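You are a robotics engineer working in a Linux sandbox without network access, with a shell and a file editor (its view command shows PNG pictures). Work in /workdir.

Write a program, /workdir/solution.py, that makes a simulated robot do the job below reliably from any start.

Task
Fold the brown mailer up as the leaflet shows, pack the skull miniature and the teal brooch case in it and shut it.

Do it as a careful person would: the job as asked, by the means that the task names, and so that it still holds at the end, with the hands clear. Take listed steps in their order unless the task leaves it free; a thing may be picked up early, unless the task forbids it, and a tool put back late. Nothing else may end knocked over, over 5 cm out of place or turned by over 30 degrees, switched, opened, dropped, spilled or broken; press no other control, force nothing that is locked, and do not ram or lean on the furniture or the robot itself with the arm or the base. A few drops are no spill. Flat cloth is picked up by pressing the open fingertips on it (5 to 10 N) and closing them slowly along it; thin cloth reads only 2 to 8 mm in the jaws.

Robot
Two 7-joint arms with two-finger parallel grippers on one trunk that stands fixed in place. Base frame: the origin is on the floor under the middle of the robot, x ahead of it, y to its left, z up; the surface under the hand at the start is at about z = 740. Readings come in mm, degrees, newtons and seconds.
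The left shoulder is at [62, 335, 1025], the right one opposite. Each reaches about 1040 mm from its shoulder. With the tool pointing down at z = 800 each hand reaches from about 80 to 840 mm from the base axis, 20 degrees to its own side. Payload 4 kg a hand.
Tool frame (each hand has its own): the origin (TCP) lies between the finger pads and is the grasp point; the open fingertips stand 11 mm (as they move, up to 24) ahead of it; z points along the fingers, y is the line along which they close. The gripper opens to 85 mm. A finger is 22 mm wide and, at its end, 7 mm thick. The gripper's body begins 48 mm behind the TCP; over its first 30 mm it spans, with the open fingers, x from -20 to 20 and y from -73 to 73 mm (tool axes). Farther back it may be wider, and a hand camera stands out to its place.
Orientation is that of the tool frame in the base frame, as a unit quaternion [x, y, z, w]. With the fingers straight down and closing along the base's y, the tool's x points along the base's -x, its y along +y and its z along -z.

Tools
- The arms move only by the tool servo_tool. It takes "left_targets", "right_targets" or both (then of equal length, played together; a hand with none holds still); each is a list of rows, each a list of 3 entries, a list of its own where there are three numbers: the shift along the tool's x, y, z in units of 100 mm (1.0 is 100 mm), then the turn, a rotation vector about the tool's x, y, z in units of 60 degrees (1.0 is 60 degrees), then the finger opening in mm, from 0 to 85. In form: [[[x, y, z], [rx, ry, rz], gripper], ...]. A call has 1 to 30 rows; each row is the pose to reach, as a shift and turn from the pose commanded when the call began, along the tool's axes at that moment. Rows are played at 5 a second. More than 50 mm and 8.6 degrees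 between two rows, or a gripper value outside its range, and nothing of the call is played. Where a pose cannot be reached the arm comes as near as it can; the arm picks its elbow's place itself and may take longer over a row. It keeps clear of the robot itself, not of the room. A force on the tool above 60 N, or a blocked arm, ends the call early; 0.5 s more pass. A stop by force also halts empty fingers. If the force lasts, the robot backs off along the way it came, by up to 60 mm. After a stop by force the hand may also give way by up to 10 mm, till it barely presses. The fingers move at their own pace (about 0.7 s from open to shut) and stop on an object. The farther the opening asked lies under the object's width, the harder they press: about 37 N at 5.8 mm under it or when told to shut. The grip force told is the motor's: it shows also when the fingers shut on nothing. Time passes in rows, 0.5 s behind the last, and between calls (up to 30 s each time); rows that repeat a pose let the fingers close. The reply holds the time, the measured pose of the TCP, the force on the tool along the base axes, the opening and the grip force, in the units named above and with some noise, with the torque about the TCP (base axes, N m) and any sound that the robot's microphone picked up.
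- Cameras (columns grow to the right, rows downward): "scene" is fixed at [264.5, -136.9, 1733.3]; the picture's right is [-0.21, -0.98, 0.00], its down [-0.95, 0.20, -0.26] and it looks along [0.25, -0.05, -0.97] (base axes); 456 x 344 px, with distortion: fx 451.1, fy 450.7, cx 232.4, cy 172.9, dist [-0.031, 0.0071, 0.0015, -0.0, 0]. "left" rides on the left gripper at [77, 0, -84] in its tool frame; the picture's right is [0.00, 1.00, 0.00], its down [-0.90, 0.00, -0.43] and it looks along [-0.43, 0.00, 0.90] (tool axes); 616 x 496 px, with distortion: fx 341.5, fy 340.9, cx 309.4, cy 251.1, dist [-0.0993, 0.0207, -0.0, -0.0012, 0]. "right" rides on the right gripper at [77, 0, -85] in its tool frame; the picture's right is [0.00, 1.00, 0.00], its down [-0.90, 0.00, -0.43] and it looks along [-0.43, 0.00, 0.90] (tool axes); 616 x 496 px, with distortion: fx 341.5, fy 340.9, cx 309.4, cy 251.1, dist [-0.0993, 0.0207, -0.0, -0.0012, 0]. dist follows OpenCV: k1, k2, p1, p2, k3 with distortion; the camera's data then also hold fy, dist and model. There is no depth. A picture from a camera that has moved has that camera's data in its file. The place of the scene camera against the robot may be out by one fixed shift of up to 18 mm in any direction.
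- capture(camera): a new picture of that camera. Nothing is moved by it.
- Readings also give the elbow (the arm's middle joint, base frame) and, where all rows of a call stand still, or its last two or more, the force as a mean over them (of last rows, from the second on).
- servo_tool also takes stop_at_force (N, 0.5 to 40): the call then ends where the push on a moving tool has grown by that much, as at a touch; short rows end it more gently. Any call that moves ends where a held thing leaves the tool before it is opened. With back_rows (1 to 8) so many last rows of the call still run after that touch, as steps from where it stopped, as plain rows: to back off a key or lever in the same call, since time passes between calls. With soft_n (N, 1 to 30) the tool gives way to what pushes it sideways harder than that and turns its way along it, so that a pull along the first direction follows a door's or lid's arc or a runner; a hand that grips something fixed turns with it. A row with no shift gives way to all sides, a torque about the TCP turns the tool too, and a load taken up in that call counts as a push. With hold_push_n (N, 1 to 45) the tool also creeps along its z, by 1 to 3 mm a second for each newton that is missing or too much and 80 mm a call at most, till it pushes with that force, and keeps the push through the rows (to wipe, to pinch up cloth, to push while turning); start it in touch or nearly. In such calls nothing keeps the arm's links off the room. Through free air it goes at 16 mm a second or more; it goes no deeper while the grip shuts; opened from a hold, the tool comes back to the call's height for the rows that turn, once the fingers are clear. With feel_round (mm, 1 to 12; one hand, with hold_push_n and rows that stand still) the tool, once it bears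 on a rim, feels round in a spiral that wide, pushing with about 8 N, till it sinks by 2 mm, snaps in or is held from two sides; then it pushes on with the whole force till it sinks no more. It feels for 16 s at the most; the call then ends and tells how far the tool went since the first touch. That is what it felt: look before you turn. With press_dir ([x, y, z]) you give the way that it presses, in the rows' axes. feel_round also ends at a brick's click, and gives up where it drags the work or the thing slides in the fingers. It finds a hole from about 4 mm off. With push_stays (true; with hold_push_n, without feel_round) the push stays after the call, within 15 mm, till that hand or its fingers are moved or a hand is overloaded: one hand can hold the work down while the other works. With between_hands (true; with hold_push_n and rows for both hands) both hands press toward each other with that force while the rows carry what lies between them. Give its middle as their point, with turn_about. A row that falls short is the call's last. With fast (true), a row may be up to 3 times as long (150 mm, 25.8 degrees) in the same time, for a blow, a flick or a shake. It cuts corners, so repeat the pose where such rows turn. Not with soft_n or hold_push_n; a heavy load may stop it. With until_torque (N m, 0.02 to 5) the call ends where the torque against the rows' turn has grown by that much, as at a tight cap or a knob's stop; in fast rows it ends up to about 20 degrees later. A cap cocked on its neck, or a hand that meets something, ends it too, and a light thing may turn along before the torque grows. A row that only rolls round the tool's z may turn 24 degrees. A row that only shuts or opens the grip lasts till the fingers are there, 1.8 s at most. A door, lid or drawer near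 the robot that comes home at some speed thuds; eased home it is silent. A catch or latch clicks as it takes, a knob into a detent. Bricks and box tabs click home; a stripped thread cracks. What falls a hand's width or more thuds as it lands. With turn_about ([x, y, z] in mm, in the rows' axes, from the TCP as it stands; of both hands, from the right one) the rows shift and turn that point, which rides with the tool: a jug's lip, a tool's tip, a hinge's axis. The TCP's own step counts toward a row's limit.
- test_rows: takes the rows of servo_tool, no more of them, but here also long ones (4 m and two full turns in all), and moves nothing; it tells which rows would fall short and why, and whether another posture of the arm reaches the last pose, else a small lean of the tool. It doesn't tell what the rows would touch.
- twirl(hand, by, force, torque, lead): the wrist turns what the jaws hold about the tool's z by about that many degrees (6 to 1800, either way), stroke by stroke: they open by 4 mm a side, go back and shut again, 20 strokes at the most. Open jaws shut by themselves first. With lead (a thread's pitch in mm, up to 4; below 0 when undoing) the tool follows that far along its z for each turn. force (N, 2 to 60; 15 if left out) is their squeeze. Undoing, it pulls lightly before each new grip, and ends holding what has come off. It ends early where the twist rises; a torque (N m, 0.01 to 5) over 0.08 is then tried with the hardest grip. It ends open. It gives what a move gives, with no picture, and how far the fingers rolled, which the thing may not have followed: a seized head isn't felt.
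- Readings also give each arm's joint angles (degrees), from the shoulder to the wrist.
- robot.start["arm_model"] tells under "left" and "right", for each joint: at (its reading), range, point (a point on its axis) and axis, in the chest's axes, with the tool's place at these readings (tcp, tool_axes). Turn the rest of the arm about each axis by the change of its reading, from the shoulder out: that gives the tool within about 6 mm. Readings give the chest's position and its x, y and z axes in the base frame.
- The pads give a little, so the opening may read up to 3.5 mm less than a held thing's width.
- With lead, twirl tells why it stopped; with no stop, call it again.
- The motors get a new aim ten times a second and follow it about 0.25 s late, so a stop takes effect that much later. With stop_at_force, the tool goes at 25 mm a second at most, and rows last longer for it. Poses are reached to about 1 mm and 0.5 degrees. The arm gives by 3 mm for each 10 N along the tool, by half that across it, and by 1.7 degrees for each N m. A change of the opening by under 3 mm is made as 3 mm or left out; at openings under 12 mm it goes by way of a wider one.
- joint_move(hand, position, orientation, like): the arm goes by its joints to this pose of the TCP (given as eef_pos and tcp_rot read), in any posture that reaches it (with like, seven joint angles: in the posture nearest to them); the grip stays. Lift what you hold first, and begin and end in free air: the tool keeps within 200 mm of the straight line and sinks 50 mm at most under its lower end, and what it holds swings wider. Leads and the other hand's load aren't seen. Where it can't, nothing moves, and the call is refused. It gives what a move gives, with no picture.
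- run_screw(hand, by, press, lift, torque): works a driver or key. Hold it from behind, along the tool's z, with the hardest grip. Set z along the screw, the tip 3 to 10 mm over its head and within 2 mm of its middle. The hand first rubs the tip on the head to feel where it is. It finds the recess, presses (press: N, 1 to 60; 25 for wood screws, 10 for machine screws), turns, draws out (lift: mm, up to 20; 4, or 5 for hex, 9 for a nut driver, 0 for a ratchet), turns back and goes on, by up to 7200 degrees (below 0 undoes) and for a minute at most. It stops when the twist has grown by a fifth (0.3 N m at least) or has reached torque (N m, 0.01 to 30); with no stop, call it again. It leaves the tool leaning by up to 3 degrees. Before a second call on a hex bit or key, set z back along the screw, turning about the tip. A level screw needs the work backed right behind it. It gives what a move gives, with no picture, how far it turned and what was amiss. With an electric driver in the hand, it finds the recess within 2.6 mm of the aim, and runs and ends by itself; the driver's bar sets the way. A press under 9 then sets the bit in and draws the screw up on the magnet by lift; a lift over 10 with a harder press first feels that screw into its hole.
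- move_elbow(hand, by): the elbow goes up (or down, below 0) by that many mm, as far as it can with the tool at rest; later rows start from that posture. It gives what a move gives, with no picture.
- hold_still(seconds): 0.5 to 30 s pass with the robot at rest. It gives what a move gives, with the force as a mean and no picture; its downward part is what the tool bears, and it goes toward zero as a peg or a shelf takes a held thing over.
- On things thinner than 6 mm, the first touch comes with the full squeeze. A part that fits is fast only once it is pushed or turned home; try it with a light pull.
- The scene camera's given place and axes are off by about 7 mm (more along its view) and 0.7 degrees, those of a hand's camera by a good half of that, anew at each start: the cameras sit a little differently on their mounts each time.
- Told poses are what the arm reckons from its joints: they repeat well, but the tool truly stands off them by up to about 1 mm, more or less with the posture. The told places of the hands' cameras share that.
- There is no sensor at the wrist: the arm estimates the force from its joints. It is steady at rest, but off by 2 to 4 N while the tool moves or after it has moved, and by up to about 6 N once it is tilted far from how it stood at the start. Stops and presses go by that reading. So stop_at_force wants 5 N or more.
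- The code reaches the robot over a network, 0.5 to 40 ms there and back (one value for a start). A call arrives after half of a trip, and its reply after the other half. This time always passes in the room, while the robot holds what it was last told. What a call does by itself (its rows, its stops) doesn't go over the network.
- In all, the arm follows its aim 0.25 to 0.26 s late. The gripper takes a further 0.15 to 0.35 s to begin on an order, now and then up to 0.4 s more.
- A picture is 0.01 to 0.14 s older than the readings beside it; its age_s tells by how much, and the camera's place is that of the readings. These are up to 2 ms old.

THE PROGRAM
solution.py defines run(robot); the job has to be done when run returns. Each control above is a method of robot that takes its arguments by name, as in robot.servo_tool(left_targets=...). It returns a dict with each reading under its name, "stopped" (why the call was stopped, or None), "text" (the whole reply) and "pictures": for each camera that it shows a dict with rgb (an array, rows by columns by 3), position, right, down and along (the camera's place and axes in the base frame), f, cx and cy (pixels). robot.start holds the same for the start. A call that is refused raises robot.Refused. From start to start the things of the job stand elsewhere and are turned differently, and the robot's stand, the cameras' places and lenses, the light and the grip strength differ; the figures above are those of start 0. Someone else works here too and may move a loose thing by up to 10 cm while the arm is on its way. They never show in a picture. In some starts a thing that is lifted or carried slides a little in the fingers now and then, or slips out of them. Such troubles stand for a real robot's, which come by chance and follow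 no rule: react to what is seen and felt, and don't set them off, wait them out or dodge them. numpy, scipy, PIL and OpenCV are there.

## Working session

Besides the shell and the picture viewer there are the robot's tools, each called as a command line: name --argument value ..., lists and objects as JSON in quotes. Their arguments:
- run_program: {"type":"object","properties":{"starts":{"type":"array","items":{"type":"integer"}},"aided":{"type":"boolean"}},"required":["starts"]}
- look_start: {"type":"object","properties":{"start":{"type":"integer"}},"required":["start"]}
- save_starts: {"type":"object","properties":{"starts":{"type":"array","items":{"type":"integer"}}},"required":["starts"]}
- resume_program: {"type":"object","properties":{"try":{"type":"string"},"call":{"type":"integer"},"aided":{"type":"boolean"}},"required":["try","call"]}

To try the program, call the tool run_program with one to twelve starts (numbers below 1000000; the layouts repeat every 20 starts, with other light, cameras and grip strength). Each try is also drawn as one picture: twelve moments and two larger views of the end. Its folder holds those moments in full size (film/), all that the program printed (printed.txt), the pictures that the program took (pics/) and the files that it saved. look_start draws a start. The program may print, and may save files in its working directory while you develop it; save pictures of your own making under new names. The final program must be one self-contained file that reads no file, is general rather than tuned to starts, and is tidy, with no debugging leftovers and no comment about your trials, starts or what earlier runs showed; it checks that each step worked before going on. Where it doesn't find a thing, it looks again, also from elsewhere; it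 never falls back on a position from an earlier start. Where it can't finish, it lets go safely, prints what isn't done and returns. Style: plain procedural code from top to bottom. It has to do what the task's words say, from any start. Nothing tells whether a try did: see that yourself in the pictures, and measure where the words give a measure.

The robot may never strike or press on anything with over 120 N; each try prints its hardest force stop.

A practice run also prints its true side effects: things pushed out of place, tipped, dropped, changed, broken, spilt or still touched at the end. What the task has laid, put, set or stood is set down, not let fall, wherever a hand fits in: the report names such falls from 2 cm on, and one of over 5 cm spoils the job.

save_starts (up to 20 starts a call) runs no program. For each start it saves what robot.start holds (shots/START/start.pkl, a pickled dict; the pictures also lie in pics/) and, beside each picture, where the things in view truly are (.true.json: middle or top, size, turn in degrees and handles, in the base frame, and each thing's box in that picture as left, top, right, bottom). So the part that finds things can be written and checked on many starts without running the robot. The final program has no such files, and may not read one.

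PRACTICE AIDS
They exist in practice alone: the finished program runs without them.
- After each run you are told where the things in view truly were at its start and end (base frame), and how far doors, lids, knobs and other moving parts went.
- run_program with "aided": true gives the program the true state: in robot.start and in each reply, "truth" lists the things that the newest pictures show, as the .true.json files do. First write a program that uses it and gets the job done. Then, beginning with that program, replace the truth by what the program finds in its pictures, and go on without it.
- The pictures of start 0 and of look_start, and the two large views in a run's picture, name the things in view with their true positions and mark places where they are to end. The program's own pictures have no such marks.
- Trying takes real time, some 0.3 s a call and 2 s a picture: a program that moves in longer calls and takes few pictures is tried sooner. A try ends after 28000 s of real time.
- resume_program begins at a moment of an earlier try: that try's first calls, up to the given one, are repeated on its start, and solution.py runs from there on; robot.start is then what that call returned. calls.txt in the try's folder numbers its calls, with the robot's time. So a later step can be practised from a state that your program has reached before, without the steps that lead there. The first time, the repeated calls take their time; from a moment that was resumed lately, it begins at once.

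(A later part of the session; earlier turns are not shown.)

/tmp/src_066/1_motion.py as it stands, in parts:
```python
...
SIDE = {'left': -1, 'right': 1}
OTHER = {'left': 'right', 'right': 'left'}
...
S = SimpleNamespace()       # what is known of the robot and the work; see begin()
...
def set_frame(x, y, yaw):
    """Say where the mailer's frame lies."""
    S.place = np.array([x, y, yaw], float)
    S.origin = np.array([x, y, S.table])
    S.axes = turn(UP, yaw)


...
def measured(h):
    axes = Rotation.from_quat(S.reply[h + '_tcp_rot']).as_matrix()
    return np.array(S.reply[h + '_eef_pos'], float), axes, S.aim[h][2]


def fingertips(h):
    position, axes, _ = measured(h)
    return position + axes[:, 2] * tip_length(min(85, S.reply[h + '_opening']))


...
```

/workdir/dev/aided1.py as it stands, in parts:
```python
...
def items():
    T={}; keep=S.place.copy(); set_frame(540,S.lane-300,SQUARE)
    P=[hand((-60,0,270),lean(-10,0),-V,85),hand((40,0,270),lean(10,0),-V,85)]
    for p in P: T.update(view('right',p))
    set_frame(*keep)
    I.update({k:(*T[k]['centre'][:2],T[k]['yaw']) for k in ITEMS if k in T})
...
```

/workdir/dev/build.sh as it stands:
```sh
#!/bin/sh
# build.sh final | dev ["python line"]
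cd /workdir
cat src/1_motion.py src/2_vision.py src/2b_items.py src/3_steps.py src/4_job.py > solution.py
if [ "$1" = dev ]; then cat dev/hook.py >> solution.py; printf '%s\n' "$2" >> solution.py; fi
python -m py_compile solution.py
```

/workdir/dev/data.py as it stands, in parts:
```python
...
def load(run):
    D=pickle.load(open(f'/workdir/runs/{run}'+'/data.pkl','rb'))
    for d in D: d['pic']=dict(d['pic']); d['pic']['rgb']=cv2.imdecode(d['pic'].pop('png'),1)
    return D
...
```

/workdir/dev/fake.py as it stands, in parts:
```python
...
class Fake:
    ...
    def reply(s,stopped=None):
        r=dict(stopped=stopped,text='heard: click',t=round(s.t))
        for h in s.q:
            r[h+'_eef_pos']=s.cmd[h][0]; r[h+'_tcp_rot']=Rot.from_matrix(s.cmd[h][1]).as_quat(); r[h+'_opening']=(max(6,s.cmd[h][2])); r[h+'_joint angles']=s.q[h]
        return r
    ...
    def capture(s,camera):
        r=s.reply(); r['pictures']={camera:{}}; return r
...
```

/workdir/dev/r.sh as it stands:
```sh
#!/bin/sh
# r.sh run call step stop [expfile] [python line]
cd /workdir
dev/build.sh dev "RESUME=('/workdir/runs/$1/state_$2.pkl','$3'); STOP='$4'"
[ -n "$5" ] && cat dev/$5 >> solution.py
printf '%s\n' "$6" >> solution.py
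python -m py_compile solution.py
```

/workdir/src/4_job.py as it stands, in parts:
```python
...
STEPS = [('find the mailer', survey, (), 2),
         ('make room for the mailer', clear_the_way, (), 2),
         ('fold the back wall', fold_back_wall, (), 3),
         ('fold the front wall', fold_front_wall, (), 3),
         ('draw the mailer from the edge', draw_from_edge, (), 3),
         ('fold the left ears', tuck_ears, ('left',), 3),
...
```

View /workdir/runs/067_start14666/film.png

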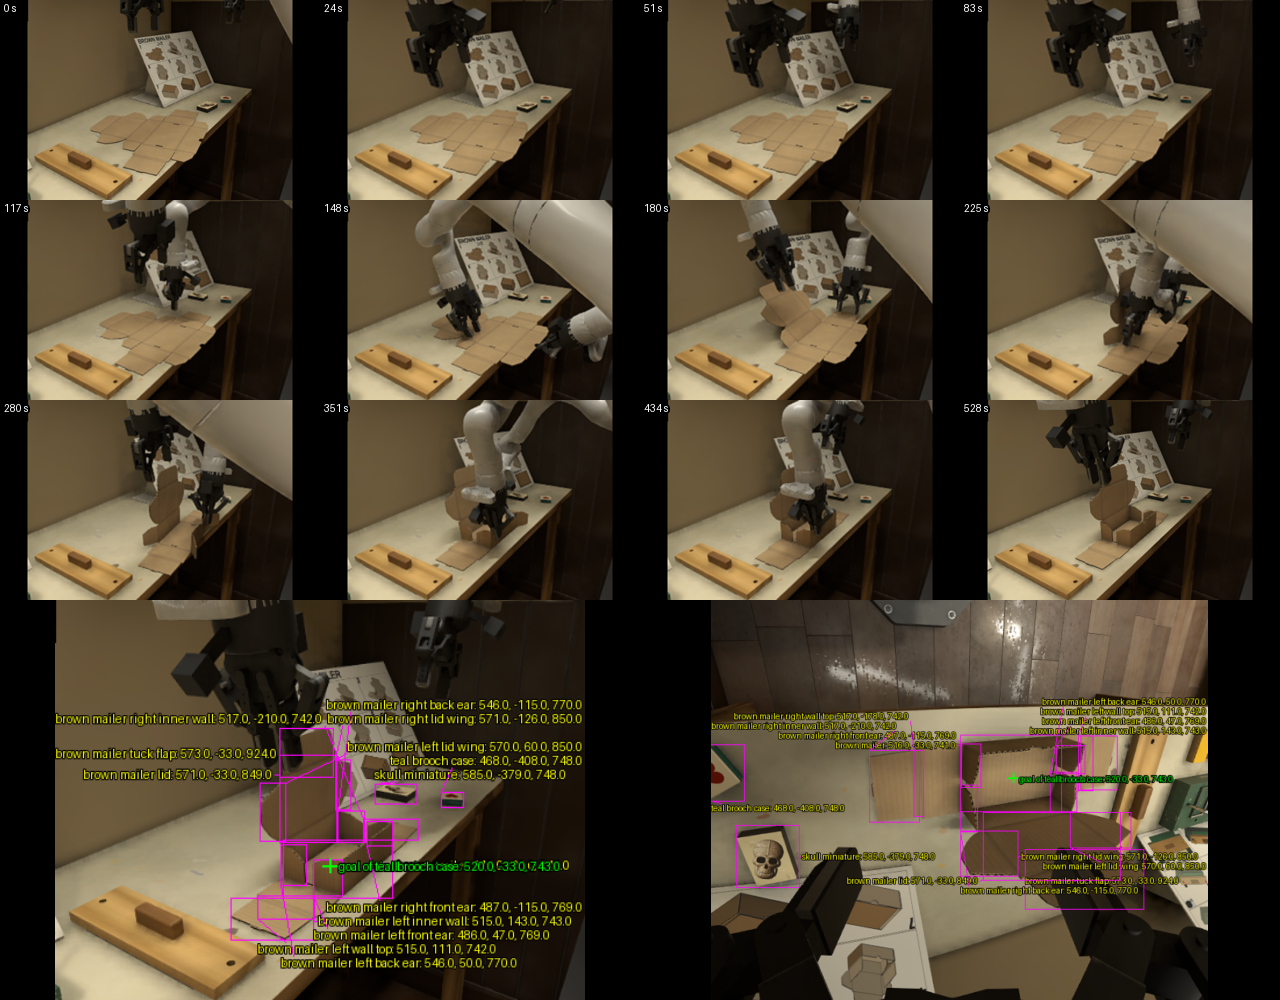

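```bash
cd /workdir && ls -d runs/*_start46 runs/*_start6 2>/dev/null | tail -4; grep '==' runs/060_start54/log.txt | sed -n 8,10p; python - <<'E'
import pickle,json,glob
s=pickle.load(open(sorted(glob.glob('runs/065_start60/state_*.pkl'),key=lambda p:int(p.split('_')[-1][:-4]))[8],'rb'))
print({k:v for k,v in s.items() if k in('place','edge','lane','holder','headroom','angles','pushing')})
print(sorted(int(p.split('_')[-1][:-4]) for p in glob.glob('runs/065_start60/state_*.pkl')))
E
cat dev/exp_roll.py; grep -A3 'lock the right' runs/065_start60/log.txt | cut -c1-150; python - <<'E'
import cv2,numpy as np
r='/workdir/runs/067_start14666/pics/'
cv2.imwrite('/workdir/view/s.png',np.hstack([cv2.resize(cv2.imread(r+n+'_right.png'),None,fx=.7,fy=.7) for n in ('219','245','267')]))
E
```

```text
runs/045_start6
runs/046_start6
runs/047_start6
runs/058_start46
== stand the back wall upright call 207 t 396.5 clock 864
== lock the right side call 215 t 412.0 clock 916
== lock the left side call 230 t 443.4 clock 1023
{'holder': 'left', 'edge': np.float64(418.0), 'lane': np.float64(14.0), 'headroom': 250, 'pushing': {'left': False, 'right': False}, 'angles': {'floor': 0, 'front wall': 90, 'back wall': np.int64(92), 'lid': 0, 'tuck flap': 0, 'left front ear': np.int64(88), 'left back ear': np.int64(84), 'left wing': 0, 'left outer wall': 0, 'left wall top': 0, 'left inner wall': 0, 'right front ear': np.int64(86), 'right back ear': np.int64(82), 'right wing': 0, 'right outer wall': 0, 'right wall top': 0, 'right inner wall': 0}, 'place': array([510.92628836,  13.6758692 , -89.91135713])}
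[0, 23, 45, 98, 122, 131, 147, 169, 175, 190, 214, 238, 271, 298]

def angs(tag):
    A={}
    for c in ('scene',HAND):
        S.robot.capture(camera=c) if c!='scene' else None
        if c=='scene':
            r=S.robot.robot.capture(camera='scene'); t=r['truth']; t=t['things'] if isinstance(t,dict) else t
            A.update({x['name'].replace('brown mailer ',''):x for x in t})
        else: A.update(S.robot.truth)
    h=HAND; p=S.axes.T@(fingertips(h)-S.origin)
    log(tag,S.robot.n,' '.join(f"{SH(k)}={A[k]['now']:.0f}" for k in (h+' outer wall',h+' wall top',h+' inner wall',h+' front ear',h+' back ear','back wall','front wall') if k in A),'tip',p,'g',S.reply[h+'_opening'],S.reply[h+'_finger_force'],'F',S.axes.T@S.reply[h+'_contact_force'], A.get('brown mailer',{}).get('centre'),A.get('brown mailer',{}).get('tilt'))
HAND=None; ERR={'left':(0,0,0),'right':(0,0,0)}
_move=move; _roll=roll_side; _seat=seat_tab; CNT=[0]; SHOW=(4,5,7,8)
def move(ways,*a,**k):
    r=_move(ways,*a,**k)
    if HAND and not a:
        CNT[0]+=1
        if CNT[0] in SHOW: angs(f'{CNT[0]}')
    return r
def roll_side(h,creased):
    e=ERR[h]; S.old=S.place.copy(); set_frame(*to_base((e[0],e[1],0))[:2],S.place[2]+e[2])
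    _ap=approach
    def ap(*a):
        global HAND
        _ap(*a); HAND=h; CNT[0]=0
    globals()['approach']=ap
    try: _roll(h,creased)
    finally: globals()['approach']=_ap
def seat_tab(h):
    global HAND
    try: return _seat(h)
    finally: HAND=None; set_frame(*S.old)
== lock the right side call 175 t 356.5 clock 702
  ! 183 ['heard: click']
    190 [510.9  15.1 -89.9] [-0.1 -0.9  0.1] [66, 64] ROW=88/nan
== lock the left side call 190 t 389.4 clock 801
```

View /workdir/view/s.png

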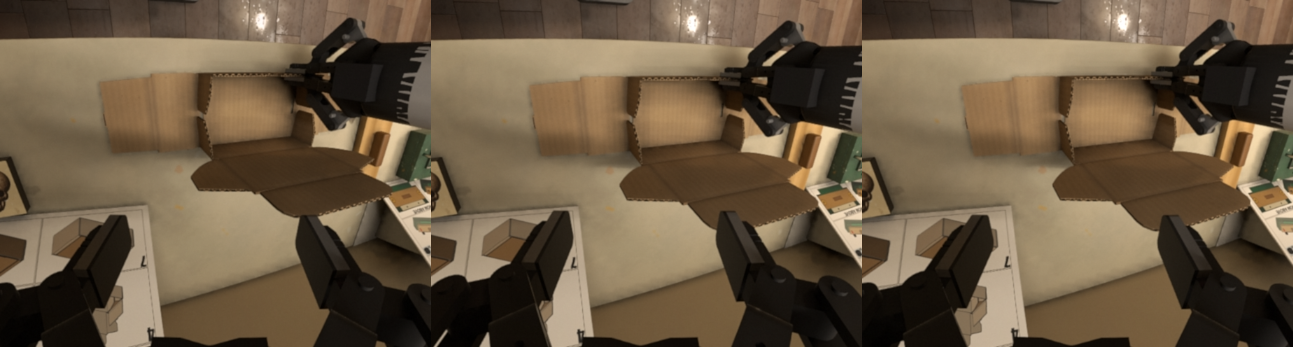

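```bash
cd /workdir && cat > dev/exp_tip.py <<'E'

_move=move; _roll=roll_side; ON=[None]
def state(tag,h):
    S.robot.capture(camera=h); A=dict(S.robot.truth)
    t=S.robot.robot.capture(camera='scene')['truth']; t=t['things'] if isinstance(t,dict) else t
    A.update({x['name'].replace('brown mailer ',''):x for x in t}); o=OTHER[h]
    log(tag,S.robot.n,[(SH(k),A[k]['centre'],A[k].get('now',A[k].get('tilt'))) for k in (h+' inner wall',h+' outer wall','brown mailer',o+' inner wall') if k in A],
        'tip',S.axes.T@(fingertips(h)-S.origin),'F',S.reply[h+'_contact_force'],'holder',S.axes.T@(fingertips(o)-S.origin),S.reply[o+'_opening'],S.reply[o+'_finger_force'],S.reply[o+'_contact_force'])
def move(ways,*a,**k):
    r=_move(ways,*a,**k)
    if ON[0] and k.get('mm') in (15,8,12): state('m',ON[0])
    return r
def roll_side(h,*a,**k):
    state('before',h); ON[0]=h
    try: return _roll(h,*a,**k)
    finally: ON[0]=None
E
cat > /tmp/after.txt <<'E'
AFTER="""S.lane=-36;set_frame(516,-33,-90);S.tints={h:[] for h in SIDE};S.mount={h:np.zeros(6) for h in SIDE};S.aim['left']=(*measured('left')[:2],0)"""
RESUME=('/workdir/runs/065_start60/state_175.pkl','lock the right side'); STEPS=[(w,s,a,1) for w,s,a,t in STEPS]
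E
dev/r.sh 065_start60 175 'lock the right side' 'lock the left side' exp_tip.py "$(cat /tmp/after.txt)"
```

```text
(no output)
```

resume_program --try "067_start14666" --call 183 --aided true

```text
start 14666: the program ran to its end; ended at 443 s after 41 calls; force stops 0; side effects: none; picture: runs/068_start14666/film.png
truly, at the start (base frame, mm): brown mailer middle [514.0, -21.0, 741.0], turned -78.0 degrees; skull miniature middle [500.0, -289.0, 748.0], turned 171.0 degrees; brown mailer inside top [518.0, -20.0, 743.0], turned -78.0 degrees; teal brooch case middle [468.0, -408.0, 748.0], turned 24.0 degrees; brown mailer left back ear middle [570.0, 95.0, 741.0], turned to 0.0 degrees (shut 90.0, open 0.0); brown mailer left outer wall middle [491.0, 89.0, 741.0], turned to -0.0 degrees (shut 90.0, open 0.0); brown mailer back wall middle [593.0, -5.0, 741.0], turned to -0.0 degrees (shut 90.0, open 0.0); brown mailer left wall top middle [484.0, 121.0, 741.0], turned to -0.0 degrees (shut 90.0, open 0.0); brown mailer left inner wall middle [478.0, 152.0, 741.0], turned to -0.0 degrees (shut 90.0, open 0.0); brown mailer left lid wing middle [651.0, 102.0, 741.0], turned to 0.0 degrees (shut 90.0, open 0.0); brown mailer left front ear middle [415.0, 63.0, 741.0], turned to -0.0 degrees (shut 90.0, open 0.0); brown mailer lid middle [670.0, 11.0, 741.0], turned to -0.0 degrees (shut 90.0, open 0.0); brown mailer front wall middle [435.0, -37.0, 741.0], turned to 0.0 degrees (shut 90.0, open 0.0); brown mailer right back ear middle [612.0, -105.0, 741.0], turned to 0.0 degrees (shut 90.0, open 0.0); brown mailer right outer wall middle [536.0, -131.0, 741.0], turned to -0.0 degrees (shut 90.0, open 0.0); brown mailer right inner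 wall middle [549.0, -194.0, 741.0], turned to -0.0 degrees (shut 90.0, open 0.0)
truly, at the end (base frame, mm): brown mailer middle [515.0, -31.0, 741.0], turned -90.0 degrees; skull miniature middle [585.0, -379.0, 748.0], turned 90.0 degrees; brown mailer inside top [519.0, -31.0, 743.0], turned -90.0 degrees; teal brooch case middle [468.0, -408.0, 748.0], turned 24.0 degrees; brown mailer right lid wing middle [568.0, -123.0, 850.0], turned to 1.3 degrees (shut 90.0, open 0.0); brown mailer left lid wing middle [567.0, 63.0, 850.0], turned to 1.2 degrees (shut 90.0, open 0.0); brown mailer tuck flap middle [568.0, -30.0, 925.0], turned to -0.0 degrees (shut 90.0, open 0.0); brown mailer left inner wall middle [514.0, 146.0, 743.0], turned to 0.0 degrees (shut 90.0, open 0.0); brown mailer right front ear middle [486.0, -112.0, 769.0], turned to 86.3 degrees (shut 90.0, open 0.0); brown mailer left front ear middle [485.0, 50.0, 769.0], turned to 87.7 degrees (shut 90.0, open 0.0); brown mailer left wall top middle [514.0, 114.0, 742.0], turned to 0.1 degrees (shut 90.0, open 0.0); brown mailer lid middle [568.0, -30.0, 849.0], turned to 0.9 degrees (shut 90.0, open 0.0); brown mailer right inner wall middle [516.0, -207.0, 742.0], turned to 0.3 degrees (shut 90.0, open 0.0); brown mailer right wall top middle [516.0, -175.0, 742.0], turned to -0.4 degrees (shut 90.0, open 0.0); brown mailer right back ear middle [545.0, -113.0, 769.0], turned to 84.4 degrees (shut 90.0, open 0.0); brown mailer left back ear middle [544.0, 53.0, 769.0], turned to 80.4 degrees (shut 90.0, open 0.0)
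truly, parts that move: brown mailer left back ear turns from 90 (shut) to 0 (open) degrees: 0 at the start, -77.3 to 160.4 on the way, 80.4 at the end; brown mailer left outer wall turns from 90 (shut) to 0 (open) degrees: -0 at the start, -0 to 0.7 on the way, 0.6 at the end; brown mailer back wall turns from 90 (shut) to 0 (open) degrees: -0 at the start, -0 to 163.4 on the way, 89 at the end; brown mailer left wall top turns from 90 (shut) to 0 (open) degrees: -0 at the start, -0 to 0.1 on the way, 0.1 at the end; brown mailer left inner wall turns from 90 (shut) to 0 (open) degrees: -0 at the start, -0 to -0 on the way, 0 at the end; brown mailer left lid wing turns from 90 (shut) to 0 (open) degrees: 0 at the start, 0 to 1.4 on the way, 1.2 at the end; brown mailer left front ear turns from 90 (shut) to 0 (open) degrees: -0 at the start, -69 to 172 on the way, 87.7 at the end; brown mailer lid turns from 90 (shut) to 0 (open) degrees: -0 at the start, -0 to 2.4 on the way, 0.9 at the end
check failed: lock the right side
Not done: lock the right side, lock the left side, pack the teal brooch case, pack the skull miniature, bend the flaps of the lid, shut the lid.
```

```bash
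cd /workdir; ls runs/068_start14666; cat runs/068_start14666/log.txt | head -80; cat runs/068_start14666/printed.txt | tail -30
```

```text
calls.pkl
calls.txt
data.pkl
film
film.png
log.txt
pics
printed.txt
solution.py
state_0.pkl
== lock the right side call 0 t 386.6 clock 849
before 1 [('BM', [512.0, -30.0, 742.0], 0), ('LIW', [512.0, 146.0, 742.0], -0.0)] tip [139.3   7.  239.9] F [1.0, 0.1, 1.6] holder [-49.6 -55.9  24.3] 2.7 24.3 [-1.3, 1.3, 1.1]
m 4 [('RIW', [513.0, -203.0, 746.0], 0.3), ('ROW', [513.0, -140.0, 745.0], 0.3), ('BM', [513.0, -27.0, 744.0], 1)] tip [226.1  -7.   15. ] F [-0.4, -2.6, 4.6] holder [-52.8 -55.2  39.5] 2.7 24.1 [-1.9, -2.9, -1.1]
m 6 [('RIW', [513.0, -203.0, 746.0], 0.3), ('ROW', [513.0, -140.0, 745.0], 0.3), ('BM', [513.0, -27.0, 744.0], 1)] tip [191.1  -7.3  11.2] F [2.6, -2.3, 3.5] holder [-52.9 -55.2  39.5] 2.7 24.1 [-1.7, -2.9, -1.3]
m 8 [('RIW', [514.0, -205.0, 742.0], 0.3), ('ROW', [514.0, -141.0, 742.0], 0.2), ('BM', [514.0, -29.0, 742.0], 0)] tip [190.6  -7.6  11.9] F [2.4, -1.5, 3.4] holder [-51.2 -53.8  36.4] 2.7 24.6 [-6.9, 8.2, 22.8]
m 10 [('ROW', [514.0, -142.0, 742.0], 0.2), ('BM', [514.0, -29.0, 742.0], 0)] tip [ 95.   -7.4 102. ] F [2.9, 0.0, 2.2] holder [-50.9 -53.6  36.2] 2.7 24.9 [-6.1, 6.6, 21.2]
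m 12 [('RIW', [515.0, -206.0, 742.0], 0.3), ('ROW', [514.0, -142.0, 742.0], 0.2), ('BM', [514.0, -30.0, 742.0], 0)] tip [70.9 -8.4 14.1] F [-0.2, -0.4, 1.9] holder [-50.5 -53.3  36.1] 2.7 24.6 [-6.2, 6.0, 22.2]
    29 [516.  -33.7 -90. ] [ 1.  -2.7  0. ] [76, 86] ROW=-4/nan
  FAILED 29
end t 443.3 clock 1066
check failed: lock the right side
Not done: lock the right side, lock the left side, pack the teal brooch case, pack the skull miniature, bend the flaps of the lid, shut the lid.
```

```bash
cd /workdir; cat src/1_motion.py; cat dev/r.sh; cat dev/build.sh; cat /tmp/after.txt; cat exp_tip.py dev/exp_tip.py 2>/dev/null
```

```text
"""Fold the brown mailer, pack the skull miniature and the brooch case in it and shut it.

Lengths are in mm and angles in degrees. The mailer's own frame has its origin under the middle of
the floor panel, u to the right, v toward the lid and w up. A pose is (TCP, tool axes, opening) in
the base frame.
"""
import re
from itertools import takewhile
from types import SimpleNamespace

import cv2
import numpy as np
from numpy import interp
from numpy.lib.stride_tricks import sliding_window_view
from scipy.optimize import least_squares
from scipy.spatial.transform import Rotation

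U, V, UP = np.eye(3)
SIDE = {'left': -1, 'right': 1}
OTHER = {'left': 'right', 'right': 'left'}
SQUARE = -90.0      # turn of the mailer with its front wall toward the robot
WRIST = 310.0       # from the TCP back to the wrist joint
CARD = 2.8          # thickness of the card
DEPTH = 51.5        # from the middle of the floor to the front and back creases

S = SimpleNamespace()       # what is known of the robot and the work; see begin()


class Trouble(Exception):
    """A step did not work."""


# ---------------------------------------------------------------- geometry

def unit(vector):
    vector = np.array(vector, float)
    return vector / np.linalg.norm(vector)


def sin(angle):
    return np.sin(np.radians(angle))


def cos(angle):
    return np.cos(np.radians(angle))


def wrap(angle, period=360):
    return (angle + period / 2) % period - period / 2


def span(first, last, step):
    return np.linspace(first, last, int(abs(last - first) / step) + 2)


def turn(axis, angle):
    x, y, z = axis
    cross = np.array([[0, -z, y], [z, 0, -x], [-y, x, 0]])
    return np.eye(3) + sin(angle) * cross + (1 - cos(angle)) * cross @ cross


def set_frame(x, y, yaw):
    """Say where the mailer's frame lies."""
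    S.place = np.array([x, y, yaw], float)
    S.origin = np.array([x, y, S.table])
    S.axes = turn(UP, yaw)


def to_base(point):
    return S.origin + S.axes @ np.array(point, float)


def in_plan(place):
    """The u and v of a place in the base frame."""
    return (place[:2] - S.origin[:2]) @ S.axes[:2, :2]


def lean(du, dv):
    """Direction of the fingers when the hand leans toward u and v by these angles."""
    return unit([-np.tan(np.radians(du)), -np.tan(np.radians(dv)), -1])


def tool_axes(z, camera):
    y = unit(np.cross(z, camera))
    return np.column_stack([np.cross(y, unit(z)), y, unit(z)])


def tip_length(opening):
    """How far the fingertips stand ahead of the TCP."""
    return np.sqrt(57.5 ** 2 - (37 - (85.4 - opening) / 2) ** 2) - 33


def hand(point, z, camera, opening=0, offset=(0, 0, 0)):
    """Pose with the middle of the fingertips (plus an offset in tool axes) at a point."""
    axes = S.axes @ tool_axes(z, camera)
    return to_base(point) - axes @ (np.array(offset) + tip_length(opening) * UP), axes, opening


def leading(point, z, camera, toward):
    """Pose with the edge of the shut fingertips that faces `toward` at a point."""
    way = tool_axes(z, camera).T @ toward
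    offset = 11 * np.sign(way[0]) * U if abs(way[0]) > abs(way[1]) else 7 * np.sign(way[1]) * V
    return hand(point, z, camera, 0, offset)


def against(point, normal, z, camera):
    """Pose whose shut fingertips lie against a plane, on the side of its normal."""
    way = np.abs(tool_axes(z, camera).T @ normal)
    return hand(point + normal * (11 * way[0] + 7 * way[1]), z, camera)


def shifted(pose, by, opening=None):
    return pose[0] + S.axes @ np.array(by, float), pose[1], pose[2] if opening is None else opening


def turned(pose, point, axis, angle):
    rotation, middle = turn(S.axes @ axis, angle), to_base(point)
    return middle + rotation @ (pose[0] - middle), rotation @ pose[1], pose[2]


def step_count(a, b, mm, degrees):
    angle = np.degrees(Rotation.from_matrix(a[1].T @ b[1]).magnitude())
    return max(1, int(np.ceil(max(np.linalg.norm(b[0] - a[0]) / mm, angle / degrees))))


def steps_between(a, b, count):
    twist = Rotation.from_matrix(a[1].T @ b[1]).as_rotvec()
    return [(a[0] + (b[0] - a[0]) * f, a[1] @ Rotation.from_rotvec(twist * f).as_matrix(),
             a[2] + (b[2] - a[2]) * f) for f in np.arange(1, count + 1) / count]


# ---------------------------------------------------------------- moving the arms

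def measured(h):
    axes = Rotation.from_quat(S.reply[h + '_tcp_rot']).as_matrix()
    return np.array(S.reply[h + '_eef_pos'], float), axes, S.aim[h][2]


def fingertips(h):
    position, axes, _ = measured(h)
    return position + axes[:, 2] * tip_length(min(85, S.reply[h + '_opening']))


def play(rows, options):
    """One servo call. Keeps track of the commanded poses and of the clicks heard."""
    targets = {}
    for h, poses in rows.items():
        start, axes, _ = S.aim[h]
        targets[h + '_targets'] = [
            [(axes.T @ (p - start) / 100).tolist(),
             (Rotation.from_matrix(axes.T @ r).as_rotvec(degrees=True) / 60).tolist(),
             float(np.clip(g, 0, 85))] for p, r, g in poses]
    S.reply = S.robot.servo_tool(**targets, **options)
    S.clicks += bool(re.search(r'heard:.*click', S.reply['text']))
    for h, poses in rows.items():
        # A held push shifts the commanded pose, which is known again only when the hand is off the work.
        pushed = S.pushing[h] or 'hold_push_n' in options
        S.pushing[h] = pushed and np.linalg.norm(poses[-1][0] - S.aim[h][0]) < 30
        S.aim[h] = poses[-1]
        if pushed or 'out of reach' in S.reply['text']:
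            S.aim[h] = measured(h)
    if S.reply['stopped']:
        S.aim = {h: measured(h) for h in SIDE}


def move(ways, mm=40, degrees=8, loosely=False, **options):
    """Lead one or both hands through their waypoints. True if a touch that was asked for ended it."""
    last, rows = dict(S.aim), {h: [] for h in ways}
    for i in range(max(map(len, ways.values()))):
        goal = {h: way[min(i, len(way) - 1)] for h, way in ways.items()}
        count = max(step_count(last[h], goal[h], mm, degrees) for h in ways)
        for h in ways:
            rows[h] += steps_between(last[h], goal[h], count)
        last = goal
    total, done = len(rows[next(iter(ways))]), 0
    while done < total:
        end = done + 1
        while end < min(total, done + 30) and all(
                Rotation.from_matrix(S.aim[h][1].T @ rows[h][end][1]).magnitude() < 2.8 for h in ways):
            end += 1
        play({h: rows[h][done:end] for h in ways}, options)
        stopped = str(S.reply['stopped'] or '')
        if 'held thing' in stopped:
            row = re.search(r'row (\d+)', S.reply['text'])
            done += max(0, int(row.group(1)) - 2) if row else 0
            return move({h: rows[h][done:] for h in ways}, mm, degrees, loosely, **options)
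        if 'out of reach' in S.reply['text']:
            if loosely:
                return False
            raise Trouble('a pose is out of reach')
        if stopped and 'stop_at_force' in options:
            return True
        if stopped:
            raise Trouble('the arm was stopped: ' + stopped)
        done = end
    return False


def jaws(h, opening):
    move({h: [(*S.aim[h][:2], opening)] * 2})


def pressing_down(h, force):
    return dict(hold_push_n=force, press_dir=(S.aim[h][1].T @ -UP).tolist())


def hold_down(h, pose, force):
    """Feel down to what lies at the height of this pose, and keep pressing on it."""
    move({h: [shifted(pose, 7 * UP)]}, mm=25)
    if not move({h: [shifted(pose, -8 * UP)]}, mm=2, stop_at_force=6):
        raise Trouble('the fingers found nothing to press on')
    move({h: [S.aim[h]] * 5}, push_stays=True, **pressing_down(h, force))
    if measured(h)[0][2] > pose[0][2] + 8:
        raise Trouble('the card does not lie flat under the fingers')


# ---------------------------------------------------------------- choosing the arm's posture

def forward(arm, joints):
    """Tool place, tool axes, and each joint's axis and point."""
    rotation, shift = np.eye(3), S.chest
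    axes, points = np.empty((7, 3)), np.empty((7, 3))
    for i in range(7):
        axes[i], points[i] = rotation @ arm['axis'][i], rotation @ arm['point'][i] + shift
        rotation = rotation @ turn(unit(arm['axis'][i]), joints[i] - arm['at'][i])
        shift = points[i] - rotation @ arm['point'][i]
    return rotation @ arm['tcp'] + shift, rotation @ arm['tool_axes'].T, axes, points


def inverse(arm, pose, joints, swivel=None):
    """Joint angles near the given ones that reach a pose, and the elbow's place; else None."""
    for _ in range(25 if swivel is None else 60):
        position, rotation, axes, points = forward(arm, joints)
        error = np.r_[(pose[0] - position) / 300, Rotation.from_matrix(pose[1] @ rotation.T).as_rotvec()]
        jacobian = np.vstack([np.cross(axes, position - points).T / 300, axes.T])
        if swivel is not None:
            jacobian = np.vstack([jacobian, np.eye(7)[2]])
            error = np.r_[error, np.radians(swivel - joints[2])]
        if error @ error < 1e-4:
            return joints, points[3]
        damped = jacobian @ jacobian.T + 1e-3 * np.eye(len(error))
        change = np.degrees(jacobian.T @ np.linalg.solve(damped, error))
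        joints = joints + change * min(1, 25 / np.abs(change).max())
    return None


def merit(h, joints, path):
    """How well the arm follows a path from these joint angles: 20 is best, under 0 it fails."""
    arm, last = S.arms[h], path[0]
    limit = min(-400, S.lane - 470) if h == 'right' else -np.inf
    worst = 20
    for a, b in zip(path, path[1:]):
        for pose in steps_between(a, b, step_count(a, b, 25, 7)):
            if step_count(last, pose, 20, 6) == 1:
                continue
            last, found = pose, inverse(arm, pose, joints)
            if found is None:
                return -np.inf
            joints, elbow = found
            room = np.minimum(joints - arm['range'][:, 0], arm['range'][:, 1] - joints).min()
            worst = min(worst, room, 12 + (elbow[1] - limit) / 3, 12 + (560 - elbow[1]) / 5,
                        12 + (elbow[2] - 1130) / 5, 12 + (np.hypot(*elbow[:2]) - 130) / 6)
    return worst


def postures(h, pose):
    """The different sets of joint angles, elbow up, that reach a pose."""
    found = []
    for swivel in (-45, -30, -15, 0, 15, 30, 45):
        for wrist in ((0, 60), (90, 60), (-90, 60), (0, -60)):
            result = inverse(S.arms[h], pose, np.array([20., 45, swivel, 85, *wrist, 0]), swivel)
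            if result is not None:
                joints = wrap(result[0])
                if joints[1] > 0 and all(np.abs(joints - other).max() > 3 for other in found):
                    found.append(joints)
    return found


def raised(pose):
    """The pose, lifted over everything that stands at the work."""
    return np.r_[pose[0][:2], max(pose[0][2], S.table + S.headroom)], pose[1], pose[2]


def waiting_pose(h, axes, opening):
    """The hand, so turned, high up on its own side of the work."""
    wrist = np.array([450, S.lane - SIDE[h] * 290, S.table + 560])
    return wrist + WRIST * axes[:, 2], axes, opening


def withdraw(h):
    """Take a free hand up and out to its own side, as far as the arm goes with ease."""
    here, (place, axes, opening) = raised(S.aim[h]), waiting_pose(h, *S.aim[h][1:])
    if np.linalg.norm(place - S.aim[h][0]) > 5:
        joints = np.array(S.reply[h + '_joint angles'])
        goals = [(place + f * (here[0] - place) * (1, 1, 0), axes, opening) for f in (0, 0.25, 0.5, 0.75)]
        goal = max(goals, key=lambda g: min(3, merit(h, joints, [S.aim[h], here, g])))
        move({h: [here, goal]}, mm=48, loosely=True)


def easiest(h, poses):
    """The first of these poses that the arm reaches with ease as it stands, else the least hard."""
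    joints = np.array(S.reply[h + '_joint angles'])
    return max(poses, key=lambda pose: min(13, merit(h, joints, [S.aim[h], raised(S.aim[h]), raised(pose), pose])))


def approach(h, path):
    """Bring a free hand to a path's start, from above, in a posture that can follow all of it."""
    now, above = np.array(S.reply[h + '_joint angles']), raised(path[0])
    here = raised(S.aim[h])
    routes = [[here, above]]
    if step_count(here, above, np.inf, 100) > 1:
        routes += [[here, (here[0], turn(UP, roll) @ here[1], here[2]), above] for roll in (110, -110)]
    direct, route = max(((merit(h, now, [S.aim[h]] + r + path), r) for r in routes), key=lambda m: m[0])
    if direct < 12:
        waiting = waiting_pose(h, above[1], S.aim[h][2])
        choices = [(min(15, merit(h, q, [waiting, above] + path)) - 0.012 * np.abs(q - now).max(), q)
                   for q in postures(h, waiting)]
        best, posture = max(choices, key=lambda m: m[0], default=(-np.inf, None))
        if max(best, direct) < -10:
            raise Trouble('the arm has no posture for the next step')
        if best > direct + 2:
            withdraw(h)
            change_posture(h, waiting, posture)
            route = [above]
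    move({h: route + path[:1]}, mm=48)


def change_posture(h, pose, joints):
    """Go to other joint angles in stages so short that the elbow has no reason to swing out."""
    now = np.array(S.reply[h + '_joint angles'])
    stages = np.linspace(now, joints, int(np.abs(joints - now)[:6].max() / 65) + 2)[1:-1]
    stages[:, 5] = np.copysign(np.maximum(np.abs(stages[:, 5]), 15), stages[:, 5])
    for goal, like in [(forward(S.arms[h], q), q) for q in stages] + [(pose, joints)]:
        for _ in range(3):
            try:
                S.reply = S.robot.joint_move(hand=h, position=goal[0].tolist(), like=like.tolist(),
                                             orientation=Rotation.from_matrix(goal[1]).as_quat().tolist())
            except S.robot.Refused:
                continue
            S.aim[h] = measured(h)
            if 'held thing' not in str(S.reply['stopped']):
                break
        if S.reply['stopped']:
            break
    if step_count(S.aim[h], pose, 5, 3) > 1:
        raise Trouble('the arm did not reach its posture')
    S.aim[h] = pose
#!/bin/sh
# r.sh run call step stop [expfile] [python line]
cd /workdir
dev/build.sh dev "RESUME=('/workdir/runs/$1/state_$2.pkl','$3'); STOP='$4'"
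[ -n "$5" ] && cat dev/$5 >> solution.py
printf '%s\n' "$6" >> solution.py
python -m py_compile solution.py
#!/bin/sh
# build.sh final | dev ["python line"]
cd /workdir
cat src/1_motion.py src/2_vision.py src/2b_items.py src/3_steps.py src/4_job.py > solution.py
if [ "$1" = dev ]; then cat dev/hook.py >> solution.py; printf '%s\n' "$2" >> solution.py; fi
python -m py_compile solution.py
AFTER="""S.lane=-36;set_frame(516,-33,-90);S.tints={h:[] for h in SIDE};S.mount={h:np.zeros(6) for h in SIDE};S.aim['left']=(*measured('left')[:2],0)"""
RESUME=('/workdir/runs/065_start60/state_175.pkl','lock the right side'); STEPS=[(w,s,a,1) for w,s,a,t in STEPS]

_move=move; _roll=roll_side; ON=[None]
def state(tag,h):
    S.robot.capture(camera=h); A=dict(S.robot.truth)
    t=S.robot.robot.capture(camera='scene')['truth']; t=t['things'] if isinstance(t,dict) else t
    A.update({x['name'].replace('brown mailer ',''):x for x in t}); o=OTHER[h]
    log(tag,S.robot.n,[(SH(k),A[k]['centre'],A[k].get('now',A[k].get('tilt'))) for k in (h+' inner wall',h+' outer wall','brown mailer',o+' inner wall') if k in A],
        'tip',S.axes.T@(fingertips(h)-S.origin),'F',S.reply[h+'_contact_force'],'holder',S.axes.T@(fingertips(o)-S.origin),S.reply[o+'_opening'],S.reply[o+'_finger_force'],S.reply[o+'_contact_force'])
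def move(ways,*a,**k):
    r=_move(ways,*a,**k)
    if ON[0] and k.get('mm') in (15,8,12): state('m',ON[0])
    return r
def roll_side(h,*a,**k):
    state('before',h); ON[0]=h
    try: return _roll(h,*a,**k)
    finally: ON[0]=None
```

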